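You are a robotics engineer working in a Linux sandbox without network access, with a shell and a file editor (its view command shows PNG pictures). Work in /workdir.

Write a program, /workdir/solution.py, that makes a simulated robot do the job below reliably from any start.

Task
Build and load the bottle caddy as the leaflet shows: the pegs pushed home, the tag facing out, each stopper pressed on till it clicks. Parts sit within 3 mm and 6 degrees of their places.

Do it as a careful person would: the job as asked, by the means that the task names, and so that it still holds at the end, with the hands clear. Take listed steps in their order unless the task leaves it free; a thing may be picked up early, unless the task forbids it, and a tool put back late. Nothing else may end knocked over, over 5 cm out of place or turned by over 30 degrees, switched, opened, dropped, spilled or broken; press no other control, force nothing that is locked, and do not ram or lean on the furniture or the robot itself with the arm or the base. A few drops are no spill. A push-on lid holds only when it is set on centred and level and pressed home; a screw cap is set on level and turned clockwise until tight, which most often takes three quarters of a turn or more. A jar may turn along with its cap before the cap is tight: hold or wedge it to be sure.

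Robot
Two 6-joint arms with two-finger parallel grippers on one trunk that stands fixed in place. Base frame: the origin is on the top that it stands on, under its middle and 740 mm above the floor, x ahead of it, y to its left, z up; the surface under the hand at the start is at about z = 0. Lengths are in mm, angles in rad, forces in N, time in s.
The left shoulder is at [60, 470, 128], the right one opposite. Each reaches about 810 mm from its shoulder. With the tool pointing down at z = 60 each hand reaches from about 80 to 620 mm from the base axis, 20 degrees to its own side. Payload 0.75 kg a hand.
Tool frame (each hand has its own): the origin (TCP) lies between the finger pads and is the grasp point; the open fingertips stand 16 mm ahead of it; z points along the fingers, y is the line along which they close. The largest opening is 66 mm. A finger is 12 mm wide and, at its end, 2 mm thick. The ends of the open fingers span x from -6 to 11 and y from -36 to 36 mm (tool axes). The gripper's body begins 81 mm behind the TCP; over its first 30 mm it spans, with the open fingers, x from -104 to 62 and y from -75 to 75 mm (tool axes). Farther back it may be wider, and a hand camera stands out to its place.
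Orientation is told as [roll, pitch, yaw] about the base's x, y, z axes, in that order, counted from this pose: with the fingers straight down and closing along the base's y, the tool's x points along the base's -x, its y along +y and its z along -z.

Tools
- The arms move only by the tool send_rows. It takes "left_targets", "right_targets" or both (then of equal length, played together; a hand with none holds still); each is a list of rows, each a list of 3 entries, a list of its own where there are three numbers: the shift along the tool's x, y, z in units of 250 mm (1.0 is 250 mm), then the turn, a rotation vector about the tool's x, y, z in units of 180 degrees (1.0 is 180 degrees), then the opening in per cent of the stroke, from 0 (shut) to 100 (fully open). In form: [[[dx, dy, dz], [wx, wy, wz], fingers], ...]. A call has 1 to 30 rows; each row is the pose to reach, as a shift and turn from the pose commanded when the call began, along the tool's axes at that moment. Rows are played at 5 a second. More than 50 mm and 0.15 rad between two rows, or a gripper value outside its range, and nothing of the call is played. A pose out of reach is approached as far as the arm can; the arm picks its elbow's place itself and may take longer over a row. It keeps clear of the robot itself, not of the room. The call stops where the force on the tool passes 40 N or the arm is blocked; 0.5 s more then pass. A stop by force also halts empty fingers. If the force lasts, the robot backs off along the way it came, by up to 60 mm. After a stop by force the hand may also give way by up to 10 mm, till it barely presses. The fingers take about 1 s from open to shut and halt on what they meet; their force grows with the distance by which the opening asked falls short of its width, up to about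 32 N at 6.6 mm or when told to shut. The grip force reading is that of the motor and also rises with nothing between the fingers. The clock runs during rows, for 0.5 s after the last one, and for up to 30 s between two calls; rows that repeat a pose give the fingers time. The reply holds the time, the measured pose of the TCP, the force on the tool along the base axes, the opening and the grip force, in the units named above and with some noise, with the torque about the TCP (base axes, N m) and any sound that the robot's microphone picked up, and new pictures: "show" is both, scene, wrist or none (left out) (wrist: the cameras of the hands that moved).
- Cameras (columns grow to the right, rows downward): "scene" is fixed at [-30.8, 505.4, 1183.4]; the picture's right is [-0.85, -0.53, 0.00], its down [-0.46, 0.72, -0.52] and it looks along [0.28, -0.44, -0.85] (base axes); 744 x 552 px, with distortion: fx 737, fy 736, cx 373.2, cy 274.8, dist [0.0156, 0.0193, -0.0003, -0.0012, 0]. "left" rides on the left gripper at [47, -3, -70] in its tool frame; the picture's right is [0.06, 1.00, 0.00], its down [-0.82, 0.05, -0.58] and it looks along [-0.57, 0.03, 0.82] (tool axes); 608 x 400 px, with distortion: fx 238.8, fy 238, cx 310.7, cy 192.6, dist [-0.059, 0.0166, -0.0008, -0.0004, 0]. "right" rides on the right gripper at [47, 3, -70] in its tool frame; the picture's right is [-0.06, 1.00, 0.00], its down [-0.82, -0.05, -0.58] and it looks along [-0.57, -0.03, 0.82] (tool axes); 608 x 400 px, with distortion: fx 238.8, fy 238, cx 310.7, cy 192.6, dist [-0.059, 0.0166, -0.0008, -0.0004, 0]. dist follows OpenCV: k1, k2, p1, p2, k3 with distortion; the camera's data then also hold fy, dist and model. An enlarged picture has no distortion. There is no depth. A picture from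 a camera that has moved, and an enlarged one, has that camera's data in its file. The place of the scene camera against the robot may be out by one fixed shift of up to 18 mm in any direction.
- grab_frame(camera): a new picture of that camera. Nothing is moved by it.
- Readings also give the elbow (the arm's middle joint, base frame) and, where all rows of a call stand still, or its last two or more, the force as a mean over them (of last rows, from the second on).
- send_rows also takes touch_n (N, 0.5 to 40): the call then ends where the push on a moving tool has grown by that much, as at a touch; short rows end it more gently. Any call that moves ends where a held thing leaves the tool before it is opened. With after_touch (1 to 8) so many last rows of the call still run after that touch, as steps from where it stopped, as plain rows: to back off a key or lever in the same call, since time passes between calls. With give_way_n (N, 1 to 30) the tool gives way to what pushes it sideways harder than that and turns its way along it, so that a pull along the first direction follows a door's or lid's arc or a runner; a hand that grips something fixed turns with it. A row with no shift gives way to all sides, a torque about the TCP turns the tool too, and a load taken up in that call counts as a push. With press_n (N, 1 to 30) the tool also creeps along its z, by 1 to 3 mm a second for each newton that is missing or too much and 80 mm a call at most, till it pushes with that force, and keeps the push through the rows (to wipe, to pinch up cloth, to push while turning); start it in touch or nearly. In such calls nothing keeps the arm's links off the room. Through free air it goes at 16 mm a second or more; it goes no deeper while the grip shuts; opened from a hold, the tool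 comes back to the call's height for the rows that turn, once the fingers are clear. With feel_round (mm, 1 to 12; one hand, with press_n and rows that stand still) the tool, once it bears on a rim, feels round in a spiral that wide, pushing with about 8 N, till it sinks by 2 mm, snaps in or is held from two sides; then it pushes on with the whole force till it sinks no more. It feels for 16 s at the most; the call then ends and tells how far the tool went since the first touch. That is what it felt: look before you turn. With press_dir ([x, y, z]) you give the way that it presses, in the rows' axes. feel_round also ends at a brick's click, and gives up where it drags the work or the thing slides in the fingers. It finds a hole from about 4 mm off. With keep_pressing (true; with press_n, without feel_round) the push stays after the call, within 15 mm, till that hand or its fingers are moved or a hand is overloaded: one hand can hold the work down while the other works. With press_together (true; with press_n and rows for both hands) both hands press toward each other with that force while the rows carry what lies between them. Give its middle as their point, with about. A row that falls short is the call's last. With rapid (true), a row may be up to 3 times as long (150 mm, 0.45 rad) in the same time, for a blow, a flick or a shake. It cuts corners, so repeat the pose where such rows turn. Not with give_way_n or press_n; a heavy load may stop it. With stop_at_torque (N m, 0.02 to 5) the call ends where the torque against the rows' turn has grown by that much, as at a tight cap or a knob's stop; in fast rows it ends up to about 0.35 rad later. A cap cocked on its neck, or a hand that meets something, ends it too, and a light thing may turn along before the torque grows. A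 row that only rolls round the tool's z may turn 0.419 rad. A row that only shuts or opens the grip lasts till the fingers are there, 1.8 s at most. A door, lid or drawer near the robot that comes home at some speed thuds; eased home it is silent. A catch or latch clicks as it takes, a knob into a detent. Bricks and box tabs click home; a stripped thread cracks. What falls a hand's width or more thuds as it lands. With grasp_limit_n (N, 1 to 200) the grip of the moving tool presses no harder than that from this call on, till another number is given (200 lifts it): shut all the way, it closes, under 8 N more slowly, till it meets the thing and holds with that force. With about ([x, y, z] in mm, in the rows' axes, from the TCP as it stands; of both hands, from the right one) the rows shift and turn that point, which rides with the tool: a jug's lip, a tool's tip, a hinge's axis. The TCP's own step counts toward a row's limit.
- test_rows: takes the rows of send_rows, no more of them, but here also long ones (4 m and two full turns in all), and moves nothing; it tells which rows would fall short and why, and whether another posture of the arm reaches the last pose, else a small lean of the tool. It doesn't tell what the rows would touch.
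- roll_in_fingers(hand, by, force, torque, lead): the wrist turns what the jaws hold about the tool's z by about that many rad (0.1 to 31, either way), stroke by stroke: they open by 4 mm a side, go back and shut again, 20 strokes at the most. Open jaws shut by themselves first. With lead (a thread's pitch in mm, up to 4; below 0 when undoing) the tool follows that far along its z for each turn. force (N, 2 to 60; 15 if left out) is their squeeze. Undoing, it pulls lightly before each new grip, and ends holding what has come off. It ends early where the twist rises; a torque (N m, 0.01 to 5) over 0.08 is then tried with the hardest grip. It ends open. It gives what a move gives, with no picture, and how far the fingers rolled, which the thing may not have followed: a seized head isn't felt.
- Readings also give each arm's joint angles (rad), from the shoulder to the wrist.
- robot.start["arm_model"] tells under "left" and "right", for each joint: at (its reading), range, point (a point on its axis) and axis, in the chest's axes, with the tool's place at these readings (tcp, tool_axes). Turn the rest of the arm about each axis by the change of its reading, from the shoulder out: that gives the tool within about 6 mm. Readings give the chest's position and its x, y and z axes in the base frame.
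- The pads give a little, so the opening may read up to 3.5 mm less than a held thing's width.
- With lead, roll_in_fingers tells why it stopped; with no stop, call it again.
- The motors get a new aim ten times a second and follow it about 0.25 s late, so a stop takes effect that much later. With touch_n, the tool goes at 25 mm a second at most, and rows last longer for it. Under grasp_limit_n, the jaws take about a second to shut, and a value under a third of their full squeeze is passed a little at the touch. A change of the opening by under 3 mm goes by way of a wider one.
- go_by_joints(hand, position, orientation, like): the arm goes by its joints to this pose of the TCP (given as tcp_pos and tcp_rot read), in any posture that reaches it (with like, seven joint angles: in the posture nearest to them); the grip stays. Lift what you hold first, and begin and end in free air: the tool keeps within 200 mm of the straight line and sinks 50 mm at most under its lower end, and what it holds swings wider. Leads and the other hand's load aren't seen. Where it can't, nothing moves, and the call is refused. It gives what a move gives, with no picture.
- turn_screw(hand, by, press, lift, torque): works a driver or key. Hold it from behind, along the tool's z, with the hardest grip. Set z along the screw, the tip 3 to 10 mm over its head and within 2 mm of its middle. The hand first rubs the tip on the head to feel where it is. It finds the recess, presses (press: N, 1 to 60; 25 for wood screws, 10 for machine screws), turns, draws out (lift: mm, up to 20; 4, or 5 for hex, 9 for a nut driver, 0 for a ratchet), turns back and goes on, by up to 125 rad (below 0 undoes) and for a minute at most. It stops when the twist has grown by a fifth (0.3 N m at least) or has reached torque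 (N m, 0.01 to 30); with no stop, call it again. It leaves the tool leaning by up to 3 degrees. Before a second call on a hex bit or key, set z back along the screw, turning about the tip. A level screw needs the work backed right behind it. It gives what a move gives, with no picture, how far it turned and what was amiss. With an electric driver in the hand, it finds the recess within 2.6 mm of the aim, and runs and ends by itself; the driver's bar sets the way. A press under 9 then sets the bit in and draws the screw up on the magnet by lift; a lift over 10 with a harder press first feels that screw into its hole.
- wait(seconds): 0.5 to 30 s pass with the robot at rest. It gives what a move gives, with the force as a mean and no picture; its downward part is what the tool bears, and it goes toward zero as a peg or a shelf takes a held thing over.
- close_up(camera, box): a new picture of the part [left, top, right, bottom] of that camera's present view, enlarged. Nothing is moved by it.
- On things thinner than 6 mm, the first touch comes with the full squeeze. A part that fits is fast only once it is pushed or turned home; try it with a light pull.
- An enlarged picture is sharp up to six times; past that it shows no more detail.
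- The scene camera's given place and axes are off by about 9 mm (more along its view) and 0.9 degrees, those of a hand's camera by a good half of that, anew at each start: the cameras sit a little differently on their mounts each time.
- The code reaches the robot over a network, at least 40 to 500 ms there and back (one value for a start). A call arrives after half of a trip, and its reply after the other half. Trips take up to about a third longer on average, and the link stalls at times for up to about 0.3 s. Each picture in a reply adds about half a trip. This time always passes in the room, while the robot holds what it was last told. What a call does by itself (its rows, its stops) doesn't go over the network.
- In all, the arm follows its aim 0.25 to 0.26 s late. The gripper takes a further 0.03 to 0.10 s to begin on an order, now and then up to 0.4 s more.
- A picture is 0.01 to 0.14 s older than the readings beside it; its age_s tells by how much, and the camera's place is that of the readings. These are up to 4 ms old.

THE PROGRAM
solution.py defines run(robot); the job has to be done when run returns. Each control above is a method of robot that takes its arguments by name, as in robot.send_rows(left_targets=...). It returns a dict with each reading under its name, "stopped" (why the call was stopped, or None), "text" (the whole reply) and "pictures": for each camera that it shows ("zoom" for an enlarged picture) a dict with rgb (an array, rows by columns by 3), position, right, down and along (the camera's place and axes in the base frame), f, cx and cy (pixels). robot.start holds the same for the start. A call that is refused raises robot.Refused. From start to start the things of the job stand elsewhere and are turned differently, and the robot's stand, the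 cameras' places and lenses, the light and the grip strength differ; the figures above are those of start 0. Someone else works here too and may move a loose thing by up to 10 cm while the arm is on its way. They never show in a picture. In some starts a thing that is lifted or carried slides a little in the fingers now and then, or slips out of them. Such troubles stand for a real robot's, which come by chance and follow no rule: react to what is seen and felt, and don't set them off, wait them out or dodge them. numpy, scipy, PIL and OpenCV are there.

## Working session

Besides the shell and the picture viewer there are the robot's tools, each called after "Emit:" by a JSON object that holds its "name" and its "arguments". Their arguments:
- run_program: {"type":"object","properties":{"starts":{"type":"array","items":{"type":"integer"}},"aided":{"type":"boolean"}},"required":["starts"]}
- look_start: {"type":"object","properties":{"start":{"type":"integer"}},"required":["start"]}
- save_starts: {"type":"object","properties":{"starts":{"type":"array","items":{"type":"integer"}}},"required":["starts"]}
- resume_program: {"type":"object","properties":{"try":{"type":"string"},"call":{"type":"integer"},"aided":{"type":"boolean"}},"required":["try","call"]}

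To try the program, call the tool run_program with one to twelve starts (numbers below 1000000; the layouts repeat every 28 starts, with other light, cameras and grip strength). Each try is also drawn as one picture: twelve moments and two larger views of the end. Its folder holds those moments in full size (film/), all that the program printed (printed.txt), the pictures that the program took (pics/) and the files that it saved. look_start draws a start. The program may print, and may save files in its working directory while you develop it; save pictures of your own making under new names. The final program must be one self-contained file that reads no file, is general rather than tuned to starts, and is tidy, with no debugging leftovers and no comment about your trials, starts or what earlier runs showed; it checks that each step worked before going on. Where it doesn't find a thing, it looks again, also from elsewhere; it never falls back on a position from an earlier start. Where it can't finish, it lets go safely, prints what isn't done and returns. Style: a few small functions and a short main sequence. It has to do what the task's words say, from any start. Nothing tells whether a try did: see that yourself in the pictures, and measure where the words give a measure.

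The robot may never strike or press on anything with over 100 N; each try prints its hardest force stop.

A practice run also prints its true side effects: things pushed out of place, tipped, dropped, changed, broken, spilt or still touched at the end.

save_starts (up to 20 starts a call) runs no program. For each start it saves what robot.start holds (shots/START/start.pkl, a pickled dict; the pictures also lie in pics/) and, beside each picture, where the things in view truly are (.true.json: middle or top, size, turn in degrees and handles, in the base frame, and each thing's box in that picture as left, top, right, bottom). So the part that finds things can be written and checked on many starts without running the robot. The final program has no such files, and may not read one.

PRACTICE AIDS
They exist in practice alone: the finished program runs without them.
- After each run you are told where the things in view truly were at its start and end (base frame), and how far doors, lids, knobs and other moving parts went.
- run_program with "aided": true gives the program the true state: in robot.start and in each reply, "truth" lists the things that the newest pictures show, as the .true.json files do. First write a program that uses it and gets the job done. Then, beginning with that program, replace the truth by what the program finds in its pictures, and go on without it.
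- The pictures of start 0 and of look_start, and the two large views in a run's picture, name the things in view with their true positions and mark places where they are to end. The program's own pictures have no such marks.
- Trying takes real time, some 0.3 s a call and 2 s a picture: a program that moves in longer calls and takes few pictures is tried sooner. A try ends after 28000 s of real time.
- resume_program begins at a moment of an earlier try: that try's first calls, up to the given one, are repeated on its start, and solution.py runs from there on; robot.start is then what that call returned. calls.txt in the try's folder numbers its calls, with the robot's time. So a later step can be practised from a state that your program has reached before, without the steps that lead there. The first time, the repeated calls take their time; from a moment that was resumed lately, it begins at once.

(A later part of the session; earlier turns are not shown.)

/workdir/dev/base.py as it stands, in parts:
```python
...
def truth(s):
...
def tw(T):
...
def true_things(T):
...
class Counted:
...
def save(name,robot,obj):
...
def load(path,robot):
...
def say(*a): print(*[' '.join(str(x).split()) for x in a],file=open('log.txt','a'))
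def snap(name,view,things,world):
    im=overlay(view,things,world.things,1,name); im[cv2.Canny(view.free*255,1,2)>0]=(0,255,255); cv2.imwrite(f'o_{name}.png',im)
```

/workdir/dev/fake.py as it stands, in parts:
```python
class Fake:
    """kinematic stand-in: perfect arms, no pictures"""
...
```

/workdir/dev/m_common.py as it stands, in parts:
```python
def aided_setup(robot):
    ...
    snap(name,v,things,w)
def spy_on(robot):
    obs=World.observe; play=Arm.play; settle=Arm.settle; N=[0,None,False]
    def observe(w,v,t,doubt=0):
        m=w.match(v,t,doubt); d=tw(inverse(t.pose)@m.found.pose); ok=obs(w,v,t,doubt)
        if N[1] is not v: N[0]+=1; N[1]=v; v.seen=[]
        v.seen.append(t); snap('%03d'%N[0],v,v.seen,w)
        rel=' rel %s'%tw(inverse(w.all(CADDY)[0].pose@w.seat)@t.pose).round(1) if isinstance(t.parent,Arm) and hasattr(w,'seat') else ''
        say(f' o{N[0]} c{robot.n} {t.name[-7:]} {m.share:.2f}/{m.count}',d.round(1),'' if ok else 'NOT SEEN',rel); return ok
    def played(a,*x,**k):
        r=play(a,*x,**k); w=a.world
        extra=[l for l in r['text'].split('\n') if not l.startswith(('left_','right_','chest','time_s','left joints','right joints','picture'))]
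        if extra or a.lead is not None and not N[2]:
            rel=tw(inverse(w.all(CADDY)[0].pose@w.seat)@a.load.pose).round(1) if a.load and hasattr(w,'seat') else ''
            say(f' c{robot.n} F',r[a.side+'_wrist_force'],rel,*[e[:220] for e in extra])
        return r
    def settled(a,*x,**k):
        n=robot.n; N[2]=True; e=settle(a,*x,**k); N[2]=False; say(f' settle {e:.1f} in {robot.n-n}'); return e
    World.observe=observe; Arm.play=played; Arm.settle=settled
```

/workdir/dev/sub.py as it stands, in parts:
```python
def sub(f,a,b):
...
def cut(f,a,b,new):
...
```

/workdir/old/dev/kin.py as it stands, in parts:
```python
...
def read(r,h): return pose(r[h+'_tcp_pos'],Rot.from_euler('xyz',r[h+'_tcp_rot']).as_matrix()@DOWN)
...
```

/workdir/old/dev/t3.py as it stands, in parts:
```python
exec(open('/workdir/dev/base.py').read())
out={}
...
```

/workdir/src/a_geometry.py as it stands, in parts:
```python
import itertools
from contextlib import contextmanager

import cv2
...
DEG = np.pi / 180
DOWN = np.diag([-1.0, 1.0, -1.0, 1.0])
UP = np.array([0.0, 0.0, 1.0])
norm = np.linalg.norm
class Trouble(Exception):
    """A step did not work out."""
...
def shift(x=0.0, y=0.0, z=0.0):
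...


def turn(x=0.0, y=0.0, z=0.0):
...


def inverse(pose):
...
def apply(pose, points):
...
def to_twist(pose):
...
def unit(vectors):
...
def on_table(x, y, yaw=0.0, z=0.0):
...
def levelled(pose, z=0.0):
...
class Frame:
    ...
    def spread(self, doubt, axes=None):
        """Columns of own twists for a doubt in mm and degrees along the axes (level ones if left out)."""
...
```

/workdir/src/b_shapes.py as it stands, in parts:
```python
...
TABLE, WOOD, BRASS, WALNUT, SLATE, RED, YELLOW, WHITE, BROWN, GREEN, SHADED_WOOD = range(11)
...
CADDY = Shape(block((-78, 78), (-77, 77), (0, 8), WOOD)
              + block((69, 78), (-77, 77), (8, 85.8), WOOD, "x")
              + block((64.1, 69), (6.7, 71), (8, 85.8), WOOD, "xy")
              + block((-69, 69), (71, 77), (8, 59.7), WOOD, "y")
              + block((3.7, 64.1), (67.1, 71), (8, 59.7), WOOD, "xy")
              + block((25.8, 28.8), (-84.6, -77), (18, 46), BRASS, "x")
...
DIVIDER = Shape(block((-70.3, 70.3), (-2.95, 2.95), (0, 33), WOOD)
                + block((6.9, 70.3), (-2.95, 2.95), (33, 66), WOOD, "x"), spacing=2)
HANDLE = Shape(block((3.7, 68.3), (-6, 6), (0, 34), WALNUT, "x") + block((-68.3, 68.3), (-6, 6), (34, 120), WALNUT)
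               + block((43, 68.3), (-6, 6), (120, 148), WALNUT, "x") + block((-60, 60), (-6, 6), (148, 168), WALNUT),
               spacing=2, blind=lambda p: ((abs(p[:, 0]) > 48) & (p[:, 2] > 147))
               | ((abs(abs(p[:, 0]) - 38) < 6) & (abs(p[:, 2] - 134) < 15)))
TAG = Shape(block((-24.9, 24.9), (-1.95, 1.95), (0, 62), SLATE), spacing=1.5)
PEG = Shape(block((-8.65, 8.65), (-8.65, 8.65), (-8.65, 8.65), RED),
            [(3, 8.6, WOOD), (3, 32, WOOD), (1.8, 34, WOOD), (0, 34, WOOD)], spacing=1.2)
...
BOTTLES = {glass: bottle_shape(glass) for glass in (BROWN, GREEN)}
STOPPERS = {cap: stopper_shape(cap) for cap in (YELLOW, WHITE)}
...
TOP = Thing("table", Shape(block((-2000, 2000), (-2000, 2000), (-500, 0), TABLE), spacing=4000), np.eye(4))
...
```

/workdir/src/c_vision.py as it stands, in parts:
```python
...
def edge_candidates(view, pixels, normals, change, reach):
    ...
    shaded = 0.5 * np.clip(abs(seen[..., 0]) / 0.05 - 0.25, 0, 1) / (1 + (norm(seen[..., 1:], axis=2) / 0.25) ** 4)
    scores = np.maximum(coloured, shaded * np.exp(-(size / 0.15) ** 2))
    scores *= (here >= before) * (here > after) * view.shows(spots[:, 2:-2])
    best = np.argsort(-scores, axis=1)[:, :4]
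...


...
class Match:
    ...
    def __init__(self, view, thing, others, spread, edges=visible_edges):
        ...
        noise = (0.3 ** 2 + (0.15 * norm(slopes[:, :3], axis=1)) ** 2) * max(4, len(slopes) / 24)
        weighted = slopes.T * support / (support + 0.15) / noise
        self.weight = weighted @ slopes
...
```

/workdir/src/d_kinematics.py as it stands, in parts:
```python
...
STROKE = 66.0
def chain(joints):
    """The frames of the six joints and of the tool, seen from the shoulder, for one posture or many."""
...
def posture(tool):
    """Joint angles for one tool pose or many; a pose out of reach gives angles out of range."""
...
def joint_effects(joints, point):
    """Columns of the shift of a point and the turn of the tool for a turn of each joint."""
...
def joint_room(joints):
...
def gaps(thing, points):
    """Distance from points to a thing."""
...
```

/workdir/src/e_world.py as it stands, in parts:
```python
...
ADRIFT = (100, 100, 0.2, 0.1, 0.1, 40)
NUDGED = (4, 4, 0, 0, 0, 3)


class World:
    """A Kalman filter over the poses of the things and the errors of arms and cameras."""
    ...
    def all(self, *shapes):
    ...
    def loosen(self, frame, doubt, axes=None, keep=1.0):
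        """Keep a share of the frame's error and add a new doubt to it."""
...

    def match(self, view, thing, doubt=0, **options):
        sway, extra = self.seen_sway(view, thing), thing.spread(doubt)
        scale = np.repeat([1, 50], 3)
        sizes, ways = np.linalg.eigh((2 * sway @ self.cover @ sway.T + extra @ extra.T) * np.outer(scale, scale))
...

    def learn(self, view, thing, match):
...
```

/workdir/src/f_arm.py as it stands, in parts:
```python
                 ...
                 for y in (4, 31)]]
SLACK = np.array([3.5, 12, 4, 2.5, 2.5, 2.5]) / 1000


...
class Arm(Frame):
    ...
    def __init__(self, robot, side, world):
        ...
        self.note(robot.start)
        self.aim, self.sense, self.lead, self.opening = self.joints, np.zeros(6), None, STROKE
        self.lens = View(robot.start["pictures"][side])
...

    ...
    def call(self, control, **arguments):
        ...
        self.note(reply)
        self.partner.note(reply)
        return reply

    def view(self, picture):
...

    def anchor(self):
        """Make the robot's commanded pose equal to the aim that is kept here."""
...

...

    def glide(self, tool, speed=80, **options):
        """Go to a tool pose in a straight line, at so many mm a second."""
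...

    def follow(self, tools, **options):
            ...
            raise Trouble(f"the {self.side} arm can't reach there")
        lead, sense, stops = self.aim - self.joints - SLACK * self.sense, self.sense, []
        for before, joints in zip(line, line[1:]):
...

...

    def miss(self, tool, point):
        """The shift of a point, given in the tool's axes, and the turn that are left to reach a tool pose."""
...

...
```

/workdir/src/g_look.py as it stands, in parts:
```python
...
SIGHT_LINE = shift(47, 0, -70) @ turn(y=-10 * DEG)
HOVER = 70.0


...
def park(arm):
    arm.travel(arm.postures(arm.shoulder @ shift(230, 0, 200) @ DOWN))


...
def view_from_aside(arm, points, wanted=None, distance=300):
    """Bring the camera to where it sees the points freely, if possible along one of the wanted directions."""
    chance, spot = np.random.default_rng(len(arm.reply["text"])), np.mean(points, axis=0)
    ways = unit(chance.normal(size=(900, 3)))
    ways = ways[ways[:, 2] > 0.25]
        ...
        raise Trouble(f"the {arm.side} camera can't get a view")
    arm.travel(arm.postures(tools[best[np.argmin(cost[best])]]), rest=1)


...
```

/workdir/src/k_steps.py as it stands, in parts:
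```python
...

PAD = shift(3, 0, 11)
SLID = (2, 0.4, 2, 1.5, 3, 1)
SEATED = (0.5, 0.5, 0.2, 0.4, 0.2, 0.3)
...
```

```bash
cd /workdir
python3 - <<'E'
exec(open('/workdir/dev/sub.py').read())
# vision
sub('src/c_vision.py','''    scores = np.maximum(coloured, shaded * np.exp(-(size / 0.15) ** 2))
''','''    plain = 0.25 * np.clip(norm(seen, axis=2) / 0.1 - 0.3, 0, 1) * (agree > -0.5 * norm(seen, axis=2))
    scores = np.max([coloured, plain, shaded * np.exp(-(size / 0.15) ** 2)], axis=0)
''')
cut('src/c_vision.py','        weighted = slopes.T * support',None,'''        weights, glare = support / (support + 0.15) / noise, np.sign(change[:, 0])
        slopes_net = slopes - np.outer(glare, (weights * glare) @ slopes / (weights @ glare ** 2 + 0.4 ** -2))
        self.weight = (slopes_net.T * weights) @ slopes
        self.pull = (slopes_net.T * weights) @ misses
''')
cut('src/e_world.py','    def observe(',None,'''    def observe(self, view, thing, *doubts, axes=None):
        """Learn from a view of a thing that may have moved by one of the doubts; tells whether it was seen."""
        best = None
        for doubt in doubts or [0]:
            match = self.match(view, thing, doubt, axes)
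            if match.count >= 14 and match.surprise < 4 and match.share > (best[0].share + 0.06 if best else 0.6):
                best = match, doubt
                if match.share > 0.9:
                    break
        if best:
            self.learn(view, self.loosen(thing, best[1], axes), best[0])
        return best is not None
''')
sub('src/e_world.py','def match(self, view, thing, doubt=0, **options):','def match(self, view, thing, doubt=0, axes=None, **options):')
sub('src/e_world.py','thing.spread(doubt)\n','thing.spread(doubt, axes)\n')
sub('src/e_world.py','NUDGED = (4, 4, 0, 0, 0, 3)','NUDGED = (4, 4, 0, 0, 0, 3)\nSHOVED = (15, 15, 0, 0, 0, 10)')
# arm
sub('src/f_arm.py','self.aim, self.sense, self.lead, self.opening = self.joints, np.zeros(6), None, STROKE','self.aim, self.sense, self.sag = self.joints, np.zeros(6), np.zeros(6)\n        self.opening, self.touching, self.heard = STROKE, False, []')
sub('src/f_arm.py','''        self.partner.note(reply)
''','''        self.partner.note(reply)
        self.heard += re.findall("snap|pop", str(reply.get("heard")))
''')
sub('src/a_geometry.py','import itertools\n','import itertools\nimport re\n')
cut('src/f_arm.py','    def anchor(','    def glide(','''    def anchor(self, lift=0.0):
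        """Make the robot's commanded pose equal to the aim that is kept here."""
        self.aim, self.sense = posture(inverse(self.shoulder) @ shift(z=lift) @ self.read), np.zeros(6)
        self.call(self.robot.go_by_joints, hand=self.side, position=(self.read[:3, 3] + lift * UP).tolist(),
                  orientation=Rotation.from_matrix((self.read @ DOWN)[:3, :3]).as_euler("xyz").tolist(),
                  like=list(self.reply[self.side + "_joint angles"]))

    def play(self, stops, pace=1.0, rest=0, **options):
        """Send the aim through the postures; returns the reply."""
        path, before = [], self.joints
        for a, b in zip([self.aim] + list(stops), stops):
            poses = chain(np.linspace(a, b, 9))[6]
            steps = np.array([to_twist(inverse(p) @ q) for p, q in zip(poses, poses[1:])])
            size = 8 * max(norm(steps[:, :3], axis=1).max() / 48, norm(steps[:, 3:], axis=1).max() / 0.145)
            path += list(np.linspace(a, b, int(size / pace) + 2)[1:])
        path += path[-1:] * rest
        while path:
            origin, rows = inverse(chain(self.aim)[6]), []
            while path and len(rows) < 30 and (not rows or norm(rows[-1][1]) < 0.9):
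                self.sense = np.clip(self.sense + (path[0] - self.aim) / SLACK, -1, 1)
                self.aim = path.pop(0)
                twist = to_twist(origin @ chain(self.aim)[6])
                rows.append([(twist[:3] / 250).tolist(), (twist[3:] / np.pi).tolist(), 100 * self.opening / STROKE])
            reply = self.call(self.robot.send_rows, **{self.side + "_targets": rows}, **options)
            if reply["stopped"] or "out of reach" in reply["text"]:
                self.aim, self.sense = self.joints, np.zeros(6)
                return reply
        if not self.touching:
            trust = min(1, 0.4 + 10 * norm(self.joints - before))
            self.sag = self.sag + trust * (self.aim - self.joints - SLACK * self.sense - self.sag)
        return reply

    def travel(self, tool, pace=1.0):
        """Go to a tool pose by a free way, and come to rest."""
        goal = self.postures(tool)
        if joint_room(goal) < -0.15:
            raise Trouble(f"the {self.side} arm can't reach there")
        reply = self.play([stop + DROOP for stop in self.route(goal)], pace, rest=1)
        if abs(self.joints - goal).max() > 0.15:
            raise Trouble(f"the {self.side} arm was held up on its way: {reply['stopped']}")

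''')
sub('src/f_arm.py','SLACK = np.array([3.5, 12, 4, 2.5, 2.5, 2.5]) / 1000','SLACK = np.array([3.5, 12, 4, 2.5, 2.5, 2.5]) / 1000\nDROOP = np.array([0, -12, -3, 0, 0, 0]) / 1000')
cut('src/f_arm.py','        lead, sense, stops =','    def miss(','''        sense, stops = self.sense, []
        for before, joints in zip(line, line[1:]):
            sense = np.clip(sense + (joints - before) / 0.003, -1, 1)
            stops.append(joints + self.sag + SLACK * sense)
        return self.play(stops, **options)

    @contextmanager
    def in_touch(self):
        """Keep the allowance for sag as it is, so that what the hand meets isn't taken for sag."""
        self.touching = True
        try:
            yield
        finally:
            self.touching = False

    def push(self, tool, way, most, step=3.0, done=lambda: False):
        """Press along way, keeping to the line through a tool pose, till done or till so many newtons; then ease."""
        with self.in_touch():
            for _ in range(20):
                miss = 0.5 * self.miss(tool, PAD[:3, 3])
                miss[:3] += way * (step - miss[:3] @ way)
                effects = joint_effects(self.joints, apply(self.parent.local, PAD[:3, 3]))
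                reply = self.play([self.aim + np.linalg.solve(effects, miss)], rest=2)
                force = np.array(reply.get(self.side + "_mean force", reply[self.side + "_wrist_force"]))
                if done() or reply["stopped"] or -force @ way > most or self.miss(tool, PAD[:3, 3])[:3] @ way < -7:
                    break
            self.play([self.postures(shift(*way) @ self.pose) + self.sag])

''')
sub('src/f_arm.py','DROOP =','PAD = shift(3, 0, 11)\nDROOP =')
sub('src/g_look.py','''    arm.travel(arm.postures(arm.shoulder @ shift(230, 0, 200) @ DOWN))
''','''    home = arm.shoulder @ shift(230, 0, 200) @ DOWN
    if norm((home - arm.pose)[:3, 3]) > 50:
        arm.travel(home)
''')
sub('src/g_look.py','''    arm.travel(arm.postures(tools[best[np.argmin(cost[best])]]), rest=1)
''','''    arm.travel(tools[best[np.argmin(cost[best])]])
    if arm.opening < STROKE and not arm.load:
        arm.open(STROKE)
''')
sub('src/g_look.py','''    chance, spot = np.random.default_rng(len(arm.reply["text"])), np.mean(points, axis=0)
    ways = unit(chance.normal''','''    spot = np.mean(points, axis=0)
    ways = unit(CHANCE.normal''')
s=open('/workdir/src/g_look.py').read().replace('chance.','CHANCE.').replace("HOVER = 70.0","HOVER = 70.0\nCHANCE = np.random.default_rng(0)"); open('/workdir/src/g_look.py','w').write(s)
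E
rm src/k_steps.py
cat > src/j_handle.py <<'E'


# ---------------------------------------------------------------- taking, watching, pressing and letting go

SLID = np.array([1.5, 0.5, 1.5, 1, 2, 0.7])
LYING = turn(y=np.pi / 2)
ROUND = range(0, 360, 30)


def grips_at(spots, leans, yaws=(0,), frame=np.eye(4)):
    """Costs and tool poses that bring the pads to these (x, z) spots, at leans and yaws in degrees."""
    grips = [((min(abs(lean), 180 - lean) / 35) ** 2,
              frame @ turn(z=yaw * DEG) @ shift(x, 0, z) @ turn(y=lean * DEG) @ turn(z=flip))
             for (x, z), lean, yaw, flip in itertools.product(spots, leans, yaws, (0, np.pi))]
    return np.array([cost for cost, _ in grips]), np.array([grip for _, grip in grips]) @ DOWN @ inverse(PAD)


def look_at(arm, thing):
    """Measure a thing that stands on the table; one that is gone is looked for."""
    if not arm.world.observe(arm.zoom(thing.corners, 20), thing, 0, NUDGED, SHOVED):
        look_for(arm, thing)
        raise Trouble(f"the {thing.name} was not where it had been")


def take(arm, thing, grip, width, lift):
    """Look at the thing from close by, grip it and lift it."""
    park(arm.partner)
    arm.travel(thing.pose @ grip @ shift(z=-HOVER))
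    arm.open(width + 44)
    look_at(arm, thing)
    arm.opening = width + 18
    arm.glide(thing.pose @ grip @ shift(z=-32), 60)
    arm.glide(thing.pose @ grip, 30)
    with arm.in_touch():
        arm.settle(thing.pose @ grip, (1.6, 1.2, 1.6, 1.2, 2, 1.2), tries=3)
        if arm.open(0)["stopped"] or not width - 3 < arm.width < width + 2.5:
            arm.open(width + 18)
            arm.glide(arm.pose @ shift(z=-HOVER), 60)
            raise Trouble(f"the fingers missed the {thing.name}")
    held = inverse(arm.pose) @ thing.pose
    arm.world.place(thing, shift(y=-(held @ grip)[1, 3]) @ held, (1.2, 0.8, 1.2, 1, 1, 1), arm, arm.pose @ PAD)
    if lift:
        arm.glide(shift(z=lift) @ arm.pose, 40)


def watch(holder, base, points):
    """Measure the held thing against the one that it goes into, with both hands' cameras."""
    world, thing = holder.world, holder.load
    if holder.width < 1:
        raise Trouble(f"the {thing.name} has slipped out")
    view = holder.partner.zoom(points, 25)
    if not (world.observe(view, base, NUDGED, SHOVED)
            and world.observe(view, thing, SLID, 5 * SLID, axes=holder.pose @ PAD)):
        raise Trouble(f"the {thing.name} isn't seen at the {base.name}")


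def let_go(arm, parent=None, back=40):
    """Open the fingers and draw them back; the thing then belongs to the parent."""
    thing = arm.load
    local = thing.pose if parent is None else inverse(parent.pose) @ thing.pose
    with arm.in_touch():
        arm.open(arm.width + 10, rest=2)
    arm.world.place(thing, local, (1.5, 1.5, 1.5, 1, 1, 2), parent)
    arm.glide(arm.pose @ shift(z=-back), 50)


def fingertips_to(arms, thing, spot, way):
    """Bring one arm's shut fingertips before a spot of the thing, to press along way; both are in its frame."""
    costs, grips = grips_at([(0, 0)], range(0, 61, 15), ROUND, shift(*spot))
    grips = grips @ shift(z=-6)
    costs = np.where(grips[:, :3, 2] @ way > 0.6, 5 - 5 * grips[:, :3, 2] @ way, np.inf)
    costs = [costs + sum(strain(arm, thing.pose @ shift(*-out * way) @ grips, 4, partner=len(arms) == 1, least=0)
                         for out in (7, 45)) for arm in arms]
    if not np.isfinite(np.min(costs)):
        raise Trouble(f"no hand reaches the {thing.name} to press on it")
    which, best = np.unravel_index(np.argmin(costs), np.shape(costs))
    arm, grip = arms[which], grips[best]
    if arm.partner in arms:
        park(arm.partner)
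    arm.opening = 4
    arm.travel(thing.pose @ shift(*-45 * way) @ grip)
    caddy = thing.parent or thing
    arm.world.observe(arm.zoom(caddy.corners, 20), caddy, 0, NUDGED)
    arm.glide(thing.pose @ shift(*-8 * way) @ grip, 35)
    arm.settle(thing.pose @ shift(*-6 * way) @ grip, (1.5, 1.5, 2, 3, 3, 3), tries=2)
    return arm, thing.pose @ grip


@contextmanager
def held_down(arm, caddy):
    """Meanwhile this arm presses on the handle, so that the caddy doesn't slide."""
    fingertips_to([arm], caddy, (0, 0, 176), -UP)
    try:
        with arm.in_touch():
            arm.play([arm.aim], rest=12, press_n=20, keep_pressing=True, press_dir=(-arm.pose[2, :3]).tolist())
        yield
    finally:
        arm.anchor(lift=45)
        arm.world.loosen(caddy, NUDGED)
E
cat > src/k_fit.py <<'E'


# ---------------------------------------------------------------- fitting each kind of part

def wiggle(rows, period=8):
    """Shares of the way done, each with a growing swing from side to side."""
    share = np.arange(1, rows + 1) / rows
    return zip(share, np.sin(2 * np.pi * share * rows / period) * np.minimum(1, 0.3 + 1.5 * share))


def sides_of(frame, ways):
    return unit(np.array(ways, float)) @ frame.pose[:3, :3].T


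def slot_in(arm, board, caddy, seat):
    """Set a board into its grooves, first one lower corner and then the other, and work it down."""
    half, depth = board.shape.bounds[1, 0], 77.8 if board.shape is HANDLE else 51.7
    first = -1 if inverse(board.local)[0, 3] > 0 else 1
    corners, tilt = [(first * half, 0, 0), (-first * half, 0, 0)], 3.8 * DEG

    def tool(sink, lean=0.0, out=0.0, aside=0.0, swing=0.0):
        corner = shift(first * (half + out), aside, depth - sink) @ turn(z=swing / half / 2) @ turn(y=first * lean)
        return caddy.pose @ seat @ corner @ shift(-first * half) @ inverse(board.local)

    def sunk():
        return depth - apply(inverse(caddy.pose @ seat) @ board.pose, corners)[:, 2]

    def start_corner():
        if sunk().max() > -2:
            with arm.in_touch():
                arm.glide(shift(z=sunk().max() + 6) @ arm.pose, 30)
        arm.glide(tool(-5, tilt, -1.2), 25)
        arm.settle(tool(-3, tilt, -1.2), (1.1, 0.7, 1.5, 1, 1, 0.6), board.pose, apply(board.local, corners[0]))
        return [tool(-2 + 7.5 * share, tilt, -1.2, 2.5 * swing) for share, swing in wiggle(16)]

    def other_corner():
        with arm.in_touch():
            arm.glide(tool(5.5, tilt, 0.5), 15)
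            arm.settle(tool(6, tilt, 0.8), (1.1, 0.7, 1.5, 1, 1, 1), board.pose, apply(board.local, corners[1]), 3)
        return [tool(7 + 3 * share, tilt * (1 - 0.6 * share), 1.5, 0, 2.5 * swing) for share, swing in wiggle(16)]

    ways = [(0.6 * i, j, 0.9) for i in (1, -1) for j in (1, -1)]
    view_from_aside(arm.partner, board.corners - 30 * UP, sides_of(board, ways), 280)
    watch(arm, caddy, np.r_[board.corners, caddy.corners])
    for attempt in range(10):
        path = start_corner() if sunk()[0] < 2 or attempt % 4 == 0 else other_corner()
        with arm.in_touch():
            arm.follow(path)
        watch(arm, caddy, np.r_[board.corners, caddy.corners])
        if sunk().min() > 2:
            break
    else:
        raise Trouble(f"the {board.name} doesn't find its grooves")
    with arm.in_touch():
        for _ in range(14):
            goal = min(sunk().mean() + 11, depth + 1)
            arm.glide(tool(goal), 25)
            if sunk().mean() > depth - 2.5:
                return
            if sunk().mean() < goal - 3.5:
                start = sunk().mean()
                arm.follow([tool(start + 4 * share, 0, 2 * np.sin(5 * np.pi * share), 2.5 * swing)
                            for share, swing in wiggle(24, 6)])
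                watch(arm, caddy, np.r_[board.corners, caddy.corners])


def push_peg(arm, peg, caddy, seat):
    """Line the pin up with its hole and push the peg home, while the other hand holds the caddy."""
    def tool(out, aside=0.0, up=0.0):
        return caddy.pose @ seat @ shift(up, aside, -out) @ inverse(peg.local)

    def left_out():
        view = arm.zoom(np.r_[peg.corners, caddy.corners], 10)
        if not (arm.world.observe(view, caddy, NUDGED, SHOVED)
                and arm.world.observe(view, peg, SLID * (0.5, 1, 0.5, 1, 2, 1), 5 * SLID, axes=arm.pose @ PAD)):
            raise Trouble("the peg isn't seen at the caddy")
        return -(inverse(caddy.pose @ seat) @ peg.pose)[2, 3]

    view_from_aside(arm.partner, peg.corners, sides_of(caddy, [(0, 1, 0.5), (0, -1, 0.5)]), 260)
    view = arm.partner.zoom(np.r_[peg.corners, caddy.corners], 15)
    arm.world.observe(view, caddy, 0, NUDGED)
    arm.world.observe(view, peg, SLID, 5 * SLID, axes=arm.pose @ PAD)
    with held_down(arm.partner, caddy):
        for attempt in range(5):
            left_out()
            arm.glide(tool(31), 30)
            left_out()
            arm.settle(tool(29), (0.7, 0.7, 2, 1.5, 1.5, 4), peg.pose, apply(peg.local, (0, 0, 34)))
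            with arm.in_touch():
                arm.follow([tool(27 - 9 * share, attempt * swing, attempt * np.sin(3 * np.pi * share))
                            for share, swing in wiggle(6 + 18 * bool(attempt), 6)])
                if left_out() < 22.5:
                    break
                arm.glide(arm.pose @ peg.local @ shift(z=-12) @ inverse(peg.local), 30)
        else:
            raise Trouble("the peg doesn't find its hole")
        home = peg.pose @ shift(z=left_out()) @ inverse(peg.local)
        with arm.in_touch():
            arm.glide(home, 15)
        arm.push(home, (caddy.pose @ seat)[:3, 2], most=19)
        let_go(arm, caddy)


def slide_tag(arm, tag, caddy, seat):
    """Lay the tag's lower edge against the wall above its holder, and slide it down."""
    def tool(high, inward=0.0, aside=0.0):
        return caddy.pose @ seat @ shift(aside, inward, high) @ turn(x=1.5 * DEG) @ inverse(tag.local)

    def place():
        watch(arm, caddy, np.r_[tag.corners, caddy.corners])
        view = arm.zoom(np.r_[tag.corners, caddy.corners], 10)
        arm.world.observe(view, caddy)
        arm.world.observe(view, tag)
        return (inverse(caddy.pose @ seat) @ tag.pose)[:3, 3]

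    ways = [(0.6 * i, j, 0.8) for i in (1, -1) for j in (1, -1)]
    view_from_aside(arm.partner, tag.corners - 40 * UP, sides_of(tag, ways), 260)
    for attempt in range(5):
        place()
        arm.glide(tool(46, -5), 30)
        arm.glide(tool(35, -3), 25)
        arm.settle(tool(33, -2.5), (0.6, 1.5, 2, 1, 1, 1), tag.pose, tag.local[:3, 3])
        with arm.in_touch():
            arm.glide(tool(32, 1.5), 10)
            arm.follow([tool(30 - 8 * share, 1.5, (1.5 + 0.7 * attempt) * swing) for share, swing in wiggle(16)])
            _, inward, high = place()
            if high < 25.5 and inward > -3:
                arm.glide(shift(z=6 - high) @ arm.pose, 20)
                return
            arm.glide(shift(z=15) @ arm.pose, 30)
    raise Trouble("the tag doesn't find its holder")


def lower_bottle(arm, bottle, caddy, seat):
    """Lower the bottle into the middle of its compartment."""
    def tool(high):
        return caddy.pose @ seat @ shift(z=high) @ inverse(bottle.local)

    ways = [(0.5 * i, np.sign(seat[1, 3]), 0.8) for i in (1, 0, -1)]
    view_from_aside(arm.partner, apply(caddy.pose @ seat, np.outer((90, 130, 170, 220), UP)), sides_of(caddy, ways), 330)
    for high, speed in ((88, 40), (8, 25)):
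        watch(arm, caddy, np.r_[bottle.corners, caddy.corners])
        arm.glide(tool(high), speed)
        if arm.settle(tool(high - 2), (1, 1, 2, 1, 1, 5), caddy.pose, bottle.local[:3, 3], 4) > 4:
            raise Trouble("the bottle doesn't go in")
    with arm.in_touch():
        arm.glide(tool(-1.5), 15)


def press_stopper(arm, stopper, caddy, seat):
    """Set the stopper on its bottle's mouth and press till it clicks."""
    bottle = bottle_under(arm.world, caddy.pose @ seat)
    neck = apply(bottle.pose, np.outer((130, 175, 195, 225), UP))

    def tool(high):
        return stopper_seat(arm.world, caddy.pose @ seat) @ shift(z=high) @ inverse(stopper.local)

    view_from_aside(arm.partner, neck, None, 250)
    for high in (45, 17):
        view = arm.zoom(np.r_[bottle.corners, caddy.corners], 10)
        arm.world.observe(view, caddy)
        arm.world.observe(view, bottle, (1, 1, 0, 0, 0, 0))
        view = arm.partner.zoom(neck, 40)
        if not (arm.world.observe(view, bottle, 0, NUDGED)
                and arm.world.observe(view, stopper, SLID, 5 * SLID, axes=arm.pose @ PAD)):
            raise Trouble("the stopper isn't seen at the bottle")
        arm.glide(tool(high), 30)
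    arm.settle(tool(14), (0.9, 0.9, 2, 1.2, 1.2, 5), caddy.pose, stopper.local[:3, 3])
    with arm.in_touch():
        arm.glide(tool(4), 15)
    arm.push(tool(0), -UP, most=31, done=lambda: clicked(arm))


def clicked(arm):
    return arm.heard[-1:] == ["snap"]


def bottle_under(world, seat):
    return min(world.all(*BOTTLES.values()), key=lambda bottle: norm((bottle.pose - seat)[:2, 3]))


def stopper_seat(world, seat):
    """The seat, moved onto the mouth of the bottle that stands there."""
    return shift(*(apply(bottle_under(world, seat).pose, 178 * UP) - seat[:3, 3])[:2]) @ seat
E
cat > src/l_plan.py <<'E'


# ---------------------------------------------------------------- the leaflet's steps, and who does them how

class Kind:
    """How one kind of part is gripped, lifted, fitted and pressed home, and how it may be put down on the way."""

    def __init__(self, width, grips, lift, turns, fit, press_spot, rests=(), release=np.eye(4)):
        self.width, (self.costs, self.grips), self.lift, self.fit = width, grips, lift, fit
        self.turns = np.array([turn(z=2 * np.pi * k / turns) for k in range(turns)])
        self.press_spot, self.rests, self.release = press_spot, rests, release

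    def taking(self, arm, thing, pose, costs):
        """Adds for each grip how awkward it is to take the thing at this pose."""
        costs, picks = costs.copy(), pose @ self.grips
        for tools in (picks, picks @ shift(z=-HOVER), shift(z=self.lift) @ picks):
            left = np.isfinite(costs)
            costs[left] += strain(arm, tools[left], self.width + 18, [thing], least=0)
        return costs

    def placing(self, arm, thing, seat, way, costs, grips=None):
        """Adds for each turn and grip how awkward it is to bring the thing to a seat, from so far away."""
        costs = np.tile(costs, (len(self.turns), 1))
        places = seat @ self.turns[:, None] @ self.release @ (self.grips if grips is None else grips)
        for tools in (shift(*way) @ places, places, places @ shift(z=-40)):
            left = np.isfinite(costs)
            costs[left] += strain(arm, tools[left], self.width + 8, [thing], least=0)
        return costs


KINDS = {
    DIVIDER: Kind(5.9, grips_at([(x, 57) for x in (-58, -50, 50, 58)], (-45, -35, -25, 25, 35, 45)),
                  34, 2, slot_in, (14, 0, 66)),
    HANDLE: Kind(12, grips_at([(0, 156)], range(-45, 46, 15)), 34, 2, slot_in, (0, 0, 168)),
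    PEG: Kind(17.3, grips_at([(-1.5, 1)], (30, 15, 0, -15, -30, -38, -46), frame=inverse(LYING)),
              30, 1, push_peg, (0, 0, -8.65), [shift(z=8.65) @ LYING]),
    TAG: Kind(3.9, grips_at([(0, 57)], range(-60, 61, 15)), 34, 1, slide_tag, (0, 0, 62),
              release=shift(z=6) @ turn(x=2 * DEG)),
    **dict.fromkeys(BOTTLES.values(), Kind(28, grips_at([(0, 161)], (0, 15, 30, 45), ROUND),
                                           25, 12, lower_bottle, (0, 0, 178), [np.eye(4)])),
    **dict.fromkeys(STOPPERS.values(), Kind(27, grips_at([(0, 19)], (0, 15, 30, 45, 135), ROUND),
                                            25, 12, press_stopper, (0, 0, 28), [np.eye(4), shift(z=14) @ LYING]))}


class Step:
    """One part's seat in the caddy, and where it starts from on its way in."""

    def __init__(self, shape, seat, way):
        self.shape, self.kind, self.seat, self.way = shape, KINDS[shape], seat, np.array(way, float)
        self.part = None

    def placing(self, arm, thing, caddy, costs, grips=None):
        return self.kind.placing(arm, thing, caddy.pose @ self.seat, caddy.pose[:3, :3] @ self.way, costs, grips)


COMPARTMENTS = [(-35, 35, GREEN, WHITE), (35, 35, BROWN, YELLOW), (-35, -35, BROWN, YELLOW), (35, -35, GREEN, WHITE)]
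BUILDING = [Step(DIVIDER, on_table(0, 0, np.pi / 2, 8), (0, 0, 85)),
            Step(HANDLE, shift(z=8), (0, 0, 108)),
            Step(PEG, shift(-86.65, 0, 68) @ LYING, (-58, 0, 0)),
            Step(PEG, turn(z=np.pi) @ shift(-86.65, 0, 68) @ LYING, (58, 0, 0)),
            Step(TAG, shift(0, -79.6, 18), (0, -15, 65))]
LOADING = [Step(BOTTLES[glass], shift(x, y, 8), (0, 0.4 * y, 105)) for x, y, glass, _ in COMPARTMENTS]
CLOSING = [Step(STOPPERS[cap], shift(x, y, 176.5), (0, 0, 60)) for x, y, _, cap in COMPARTMENTS]
AWKWARD = 4.5


def loose(world, shape):
    return [thing for thing in world.all(shape) if thing.parent is None]


def best_take(arms, step, caddy):
    """The cost, arm, part and grip that do the step best in one go."""
    options = []
    for arm, thing in itertools.product(arms, loose(arms[0].world, step.shape)):
        costs = step.placing(arm, thing, caddy, step.kind.taking(arm, thing, thing.pose, step.kind.costs)).min(0)
        options.append((costs.min(), arm, thing, step.kind.grips[costs.argmin()]))
    return min(options, key=lambda option: option[0])


def free_spots(world, thing, count):
    """Places on the table with room around them."""
    spots = np.c_[CHANCE.uniform((60, -420), (520, 420), (1500, 2)), np.full(1500, 10)]
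    room = np.min([gaps(other, spots) for other in world.things if other not in (TOP, thing)], axis=0)
    spots = spots[room > 38 + thing.shape.bounds[1, 0]]
    return spots[np.argsort(norm(spots - thing.middle, axis=1) * CHANCE.uniform(size=len(spots)))[:count]]


def best_relay(arms, step, caddy):
    """The cost, arm, part, grip and resting pose that best make a part ready for the step."""
    kind, world, options = step.kind, arms[0].world, [(np.inf,)]
    onward = {arm: step.placing(arm, None, caddy, kind.costs).min(0) for arm in arms}
    for thing in loose(world, step.shape) if kind.rests and np.isfinite(list(onward.values())).any() else ():
        takes = {arm: kind.taking(arm, thing, thing.pose, kind.costs / 2) for arm in arms}
        for spot, rest in itertools.product(free_spots(world, thing, 150 if len(kind.turns) == 1 else 40), kind.rests):
            pose = on_table(*spot[:2], CHANCE.uniform(-np.pi, np.pi)) @ rest
            then = min(kind.taking(arm, thing, pose, onward[arm]).min() for arm in arms)
            for arm in arms:
                if then + takes[arm].min() / 3 < min(option[0] for option in options):
                    costs = kind.placing(arm, thing, pose, 35 * UP, takes[arm])
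                    spin, grip = np.unravel_index(costs.argmin(), costs.shape)
                    options.append((then + costs.min() / 3, arm, thing, kind.grips[grip], pose @ kind.turns[spin]))
    return min(options, key=lambda option: option[0])


def put_down(arm, pose):
    """Set the held thing on the table."""
    thing = arm.load
    arm.travel(shift(z=35) @ pose @ inverse(thing.local), 0.6)
    view_from_aside(arm.partner, thing.corners)
    arm.world.observe(arm.partner.zoom(thing.corners, 25), thing, SLID, 5 * SLID, axes=arm.pose @ PAD)
    arm.glide(shift(z=8) @ pose @ inverse(thing.local), 35)
    with arm.in_touch():
        arm.glide(shift(z=-1) @ pose @ inverse(thing.local), 12)
    let_go(arm, back=HOVER)
    arm.world.place(thing, pose, (3, 3, 0.3, 0.3, 0.3, 4))


WALL_GRIPS = [(width, grips_at([(x, top - 12) for x in spots], range(-45, 46, 15), frame=turn(z=yaw) @ shift(y=out)))
              for width, top, out, spots, yaws in ((13.9, 86, 71, (-62, -45, -22, 22, 45, 62), (-np.pi / 2, np.pi / 2)),
                                                   (9.9, 60, 72, (-40, -18, 18, 40), (0, np.pi))) for yaw in yaws]


def caddy_path(start, move):
    return np.array([shift(*move[:2] * share) @ start @ turn(z=move[2] * share) for share in np.linspace(0, 1, 9)])


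def best_drag(arms, caddy, path):
    """The cost, arm, grip and wall thickness with which the caddy is best drawn along a path."""
    options = []
    for arm, (width, (costs, grips)) in itertools.product(arms, WALL_GRIPS):
        costs = costs.copy()
        for caddy.local, back in ((path[-1], 0), (path[-1], HOVER), (path[4], 0), (path[0], HOVER), (path[0], 0)):
            left = np.isfinite(costs)
            costs[left] += strain(arm, caddy.pose @ grips[left] @ shift(z=-back), width + 18, least=0)
        rolls = arm.postures(path[:, None] @ grips)[..., 5]
        costs[abs(np.diff(rolls, axis=0)).max(0) > 1] = np.inf
        options.append((costs.min(), arm, grips[costs.argmin()], width))
    return min(options, key=lambda option: option[0])


def best_shift(arms, step, caddy):
    """The cost, arm, grip, wall thickness and move that bring the step's seat within easy reach."""
    world, start, options = arms[0].world, caddy.local, [(np.inf,)]
    outline = np.concatenate([apply(inverse(start) @ thing.pose, thing.shape.points[::3])
                              for thing in world.things if caddy in (thing, thing.parent)])
    others = [thing for thing in world.things if thing is not TOP and caddy not in (thing, thing.parent)]
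    for size in np.linspace(0.6, 3, 160):
        move = size * unit(CHANCE.normal(size=3)) * (40, 40, 26 * DEG)
        path = caddy_path(start, move)
        room = np.min([gaps(thing, np.array([apply(pose, outline) for pose in path])).min(1) for thing in others], 0)
        if size > min(option[0] for option in options) - 2.5:
            break
        if room.min() > min(12, room[0] - 1):
            caddy.local = path[-1]
            cost = size + (min(step.placing(arm, None, caddy, step.kind.costs).min() for arm in arms)
                           if step.kind.rests else best_take(arms, step, caddy)[0])
            if cost < min(option[0] for option in options):
                effort, *how = best_drag(arms, caddy, path)
                options.append((cost + effort / 4, *how, move))
    caddy.local = start
    return min(options, key=lambda option: option[0])


def shift_caddy(caddy, arm, grip, width, move):
    """Draw the caddy over the table by one of its walls."""
    take(arm, caddy, grip, width, 0)
    path, held = caddy_path(levelled(caddy.pose), move), caddy.local
    arm.world.place(caddy, path[0], ADRIFT)
    with arm.in_touch():
        arm.follow(list(path[1:] @ inverse(held)), pace=0.2)
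        arm.world.place(caddy, levelled(arm.pose @ held), (10, 10, 0.2, 0.1, 0.1, 7))
        arm.open(width + 18)
    arm.glide(arm.pose @ shift(z=-HOVER), 50)
    look_at(arm, caddy)
E
cat > src/m_main.py <<'E'


# ---------------------------------------------------------------- doing and checking the steps

SEATED = (0.5, 0.5, 0.2, 0.4, 0.4, 0.3)


def fetch(arms, step, caddy):
    """Take a part for the step; where no hand could bring it in, first move the part or the caddy."""
    for _ in range(4):
        cost, arm, thing, grip = best_take(arms, step, caddy)
        relay = best_relay(arms, step, caddy) if cost > AWKWARD - 1 else (np.inf,)
        shove = best_shift(arms, step, caddy) if min(cost, relay[0]) > AWKWARD else (np.inf,)
        if shove[0] - 1 < min(cost, relay[0]):
            shift_caddy(caddy, *shove[1:])
        elif relay[0] < cost:
            _, arm, thing, grip, pose = relay
            take(arm, thing, grip, step.kind.width, step.kind.lift)
            put_down(arm, pose)
        elif np.isfinite(cost):
            take(arm, thing, grip, step.kind.width, step.kind.lift)
            return arm
    raise Trouble(f"no hand can bring the {thing.name} to its place")


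def bring_in(arm, step, caddy):
    """Carry the held part to the caddy, fit it and let go."""
    thing = step.part = arm.load
    costs = step.placing(arm, thing, caddy, np.zeros(1), inverse(thing.local)[None])[:, 0]
    starts = caddy.pose @ shift(*step.way) @ step.seat @ step.kind.turns @ inverse(thing.local)
    best = np.argmin(np.minimum(costs, 10 - joint_room(arm.postures(starts))))
    park(arm.partner)
    arm.travel(starts[best], 0.6)
    look_at(arm, caddy)
    arm.heard.clear()
    step.kind.fit(arm, thing, caddy, step.seat @ step.kind.turns[best])
    if arm.load:
        let_go(arm, caddy)


def offset(arms, step, caddy):
    """Look at a part that was let go of; how far its corners lie from where they belong."""
    thing, world = step.part, arms[0].world
    way = unit(caddy.pose[:3, :3] @ step.way * (abs(step.way) == abs(step.way).max()).any())
    for attempt in range(4):
        arm = arms[attempt % 2]
        if attempt > 1:
            view_from_aside(arm, apply(thing.pose, [step.kind.press_spot]))
        view = arm.zoom(np.r_[thing.corners, caddy.corners], 15)
        if world.observe(view, caddy, NUDGED) and world.observe(view, thing, 1 + 5 * abs(np.r_[way, 0, 0, 0])):
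            break
    seat = caddy.pose @ step.seat
    return inverse(stopper_seat(world, seat) if step in CLOSING else seat) @ thing.pose
E
cat > dev/m_all.py <<'E'
def look_for(arm,thing):
    r=arm.robot.grab_frame(camera=arm.side); r2=arm.robot.grab_frame(camera='scene'); w=arm.world
    C=[t for t in true_things(r['truth']+r2['truth']) if t.shape is thing.shape and all(norm(t.middle-o.middle)>20 for o in w.all(t.shape) if o is not thing)]
    t=min(C,key=lambda t:norm(t.middle-thing.middle)); say('MOVED',thing.name,t.middle-thing.middle); w.place(thing,t.pose,(2,2,.3,.3,.3,2))
def run(robot):
    robot=Counted(robot); w,L,R=aided_setup(robot); os.rename('log.txt','log0.txt'); spy_on(robot); arms=[L,R]
    c=w.all(CADDY)[0]
    far=lambda st:-norm(apply(c.pose,st.seat[:3,3])-R.shoulder[:3,3])
    for n,st in enumerate(BUILDING+sorted(LOADING,key=far)+sorted(CLOSING,key=far)):
        say('==',n,robot.n,'cpu %.0f'%time.process_time()); w.seat=st.seat; save(f'step{n}',robot,(w,arms))
        for k in range(3):
            try:
                a=fetch(arms,st,c); say(a.side,a.load.name,a.width,'sag',(a.sag*1e3).round()); bring_in(a,st,c)
                say('RESULT',st.part.name,tw(offset([a,a.partner] if st.shape is PEG else [a.partner,a],st,c)).round(1),a.heard)
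                if st in BUILDING: w.place(st.part,st.seat,SEATED,c)
                break
            except Trouble as e:
                say('TROUBLE',e)
                if L.load or R.load or k==2: return
    park(L);park(R)
E
python3 - <<'E'
exec(open('/workdir/dev/sub.py').read())
cut('dev/m_common.py','def spy_on',None,'''def spy_on(robot):
    obs=World.observe; play=Arm.play; settle=Arm.settle; match=World.match; N=[0,None,False]; M=[]
    def rel(w,t):
        if not(isinstance(t.parent,Arm) and hasattr(w,'seat')) or t.shape is CADDY or not w.all(CADDY): return ''
        D=inverse(w.all(CADDY)[0].pose@w.seat)@t.pose
        return 'rel %s'%tw(max(D@KINDS[t.shape].turns,key=np.trace)).round(1)
    def matched(w,v,t,*a,**k):
        m=match(w,v,t,*a,**k); M.append((m,tw(inverse(t.pose)@m.found.pose))); return m
    def observe(w,v,t,*a,**k):
        M.clear(); ok=obs(w,v,t,*a,**k); m,d=max(M,key=lambda x:x[0].share)
        if getattr(v,'quiet',0): return ok
        if N[1] is not v: N[0]+=1; N[1]=v; v.seen=[]
        v.seen.append(t); snap('%03d'%N[0],v,v.seen,w)
        say(f'o{N[0]} c{robot.n} {t.name[-7:]}',*[f'{x.share:.2f}' for x,_ in M],f'/{m.count} s{getattr(m,"surprise",0):.1f}',d.round(1),'' if ok else 'NOT SEEN',rel(w,t)); return ok
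    def played(a,*x,**k):
        r=play(a,*x,**k)
        extra=[l for l in r['text'].split('\\n') if not l.startswith(('left_','right_','chest','time_s','left joints','right joints','picture','stops so'))]
        if extra or a.touching and not N[2]: say(f'c{robot.n} F',np.round(r[a.side+'_wrist_force']),rel(a.world,a.load) if a.load else '',*['EXTRA '+e[:150] for e in extra])
        return r
    def settled(a,*x,**k):
        n=robot.n; N[2]=True; e=settle(a,*x,**k); N[2]=False; say(f'settle {e:.1f} in {robot.n-n}'); return e
    World.observe=observe; World.match=matched; Arm.play=played; Arm.settle=settled
    def told(name,show):
        f=globals()[name]
        def g(*a,**k): say(name.upper(),*show(*a)); return f(*a,**k)
        globals()[name]=g
    told('put_down',lambda a,p:(a.side,a.load.name,p[:3,3].round(),p[2,2]))
    told('shift_caddy',lambda c,a,g,wd,m:(a.side,g[:3,3].round(),(m/[1,1,DEG]).round()))
''')
E
sed -i "s/cv2.imwrite(f'o_{name}.png',im)/cv2.imwrite(f'o_{name}.png',im,[cv2.IMWRITE_PNG_COMPRESSION,1])/" dev/base.py
cat > dev/t1.py <<'E'
exec(open('/workdir/dev/base.py').read()); exec(open('/workdir/dev/fake.py').read())
robot=Fake(0); w=World(); L,R=arms=Arm(robot,'left',w),Arm(robot,'right',w); L.partner,R.partner=R,L
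park(L);park(R)
for s in range(int(sys.argv[1]),28,2):
    w.things[5:]=true_things(truth(s)); c=w.all(CADDY)[0]; out=[]; t0=time.time()
    far=lambda st:-norm(apply(c.pose,st.seat[:3,3])-R.shoulder[:3,3])
    def take(a,t,g,*x): a.t=t
    def put_down(a,p): a.t.local=p; out.append(a.side[0]+'>')
    def shift_caddy(c,a,g,wd,m): c.local=caddy_path(c.local,m)[-1]; out.append('%s[%d %d %d]'%(a.side[0],*(m/[1,1,DEG])))
    for st in BUILDING+sorted(LOADING,key=far)+sorted(CLOSING,key=far):
        if not loose(w,st.shape): out.append('?'); continue
        try: a=fetch(arms,st,c); out.append(a.side[0]+'%.1f'%best_take(arms,st,c)[0]); t=a.t
        except Trouble: out.append('--'); t=loose(w,st.shape)[0]
        t.parent,t.local=c,st.seat
    print(s,*out,'%.0fs'%(time.time()-t0))
E
df -h /workdir | tail -1; (python3 dev/t1.py 0 > /tmp/a & python3 dev/t1.py 1 > /tmp/b; wait); sort -n /tmp/a /tmp/b
```

```text
/dev/vda        252G  2.2G   79G   3% /
0 l2.1 l0.9 l[-23 -11 0] l> r2.2 l1.6 l2.8 r1.3 r1.3 r0.8 r0.7 r1.3 r1.4 r0.8 r0.8 3s
1 l2.5 l0.7 l[4 -4 15] l2.3 l2.7 l0.8 l1.0 r0.9 r0.4 r0.3 r1.4 r0.9 r1.7 r1.0 4s
2 l2.3 l0.3 l2.3 l> r2.1 l0.7 r2.0 l1.0 r1.1 r0.8 r1.5 r1.5 r1.2 r0.9 2s
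3 l2.1 l0.5 l2.0 l> r2.1 l0.6 r1.3 l0.7 r0.9 r0.9 r1.4 r1.4 r1.0 r0.8 5s
4 l2.3 l0.3 l[-16 4 -12] l> r1.9 l> l1.7 l0.8 l2.1 r1.6 r1.2 r0.8 r2.4 r1.4 r1.5 r0.9 3s
5 l2.6 l0.4 l1.6 l[-14 16 -10] l> r1.9 l0.9 r1.3 r1.4 r0.8 r0.8 r1.4 r1.4 r1.1 r0.9 4s
6 l2.1 l0.9 l[-10 9 -16] l> r2.1 l2.0 l4.1 l2.9 l0.4 r2.0 r1.6 l2.4 r2.5 r1.6 r1.8 2s
7 l2.1 l1.0 l1.8 r[-27 23 -12] l> r2.5 l0.6 r1.7 r1.0 r0.8 r0.5 r1.4 r1.1 r0.9 r0.9 4s
8 l2.5 l1.5 l1.6 l> r1.6 l0.6 l2.2 l1.2 r2.2 r1.6 r2.6 l1.6 r1.6 r1.5 2s
9 l2.3 l0.9 l[-2 24 -2] l> r2.2 l2.0 l1.4 r> l0.8 r2.4 r> l1.6 r1.6 l1.0 l1.7 r2.4 r1.5 6s
10 l[-16 -23 28] l2.5 l0.5 l1.5 l1.8 l0.8 l0.9 r1.5 r1.1 r0.5 l1.4 r1.3 r1.6 r0.8 5s
11 l2.2 l0.3 l2.5 l[12 6 13] l> r1.7 l1.3 l0.5 l0.6 r> l0.7 r1.1 r2.8 ? ? r1.6 3s
12 l2.1 l1.0 l1.8 l> r2.2 l0.7 r1.1 r0.9 r0.6 r0.6 r0.9 r0.9 r1.0 r0.8 4s
13 l2.2 l0.8 l1.7 l[49 5 17] l[-14 -3 12] l> r1.8 l0.9 l0.9 r1.0 l2.1 r0.7 r2.6 r1.5 r> r2.5 r1.1 6s
14 r[-9 21 14] l2.9 l2.6 r[-19 9 -20] l> r2.2 l2.4 r[4 -16 13] l2.0 r1.5 r1.3 r0.4 r0.4 r1.7 r1.4 r0.9 r1.1 9s
15 l2.5 l1.4 l[-16 3 12] l1.7 l> l1.7 l0.6 l2.1 r1.5 r1.1 r0.5 r1.8 r1.4 r1.5 r0.9 3s
16 l2.1 l0.4 l1.5 l[-2 15 -11] l> r1.7 l0.7 r> l0.4 l1.3 r1.9 r2.3 r2.8 r2.6 r1.5 r1.6 5s
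17 r[14 11 -12] l2.2 l0.4 l> r1.8 l2.3 l3.2 r1.2 l0.6 r0.6 r0.6 r0.9 r0.8 r0.8 r1.3 6s
18 l2.6 l0.4 l> r1.8 l1.7 l1.1 r1.7 l0.6 r0.8 r0.6 r1.5 r1.5 r1.0 r1.1 4s
19 r2.5 l1.7 l1.9 r[-17 10 -8] r[-21 -5 6] l3.2 r2.3 r1.1 r0.6 r0.3 r0.3 r1.0 r0.9 r0.9 r0.8 4s
20 l2.0 l1.1 l1.6 l[0 54 0] l> r2.6 l0.6 r> l0.7 l0.7 r1.9 r1.6 r2.7 r2.4 r1.5 l2.8 4s
21 l2.6 l0.5 l2.8 l2.5 l0.9 l2.1 r1.0 l0.9 r0.8 r> r2.5 r1.4 r1.4 ? 3s
22 l2.3 l0.3 l1.7 l> r1.6 l0.7 l0.6 r1.0 r1.2 r0.5 r1.4 r1.4 r1.0 r0.8 3s
23 l2.2 l2.0 l2.1 r[-20 -11 -3] r[-5 4 15] r[14 -18 0] r[10 -19 -6] -- l0.7 r0.6 r0.5 r1.0 r0.5 r0.8 r0.8 r0.9 r0.8 7s
24 l2.6 l0.5 l1.7 l[20 -14 -2] l> l2.5 l0.6 l1.0 l0.9 r1.2 r0.5 l1.2 r1.4 r1.4 r0.8 3s
25 l2.4 l0.5 l> r1.7 l> l1.6 l1.9 l2.3 l1.6 r1.2 r0.9 r2.5 r2.0 r2.1 r1.5 4s
26 l2.2 l0.4 l2.3 l> r1.8 l0.6 r> l0.6 l0.5 r1.8 r1.2 l1.5 r1.5 r1.5 r1.1 5s
27 l2.6 l0.5 l[0 21 8] l2.1 l> l1.5 l0.6 l1.1 r> l0.3 r2.3 r1.3 l1.5 r2.4 r2.5 r1.5 6s
```

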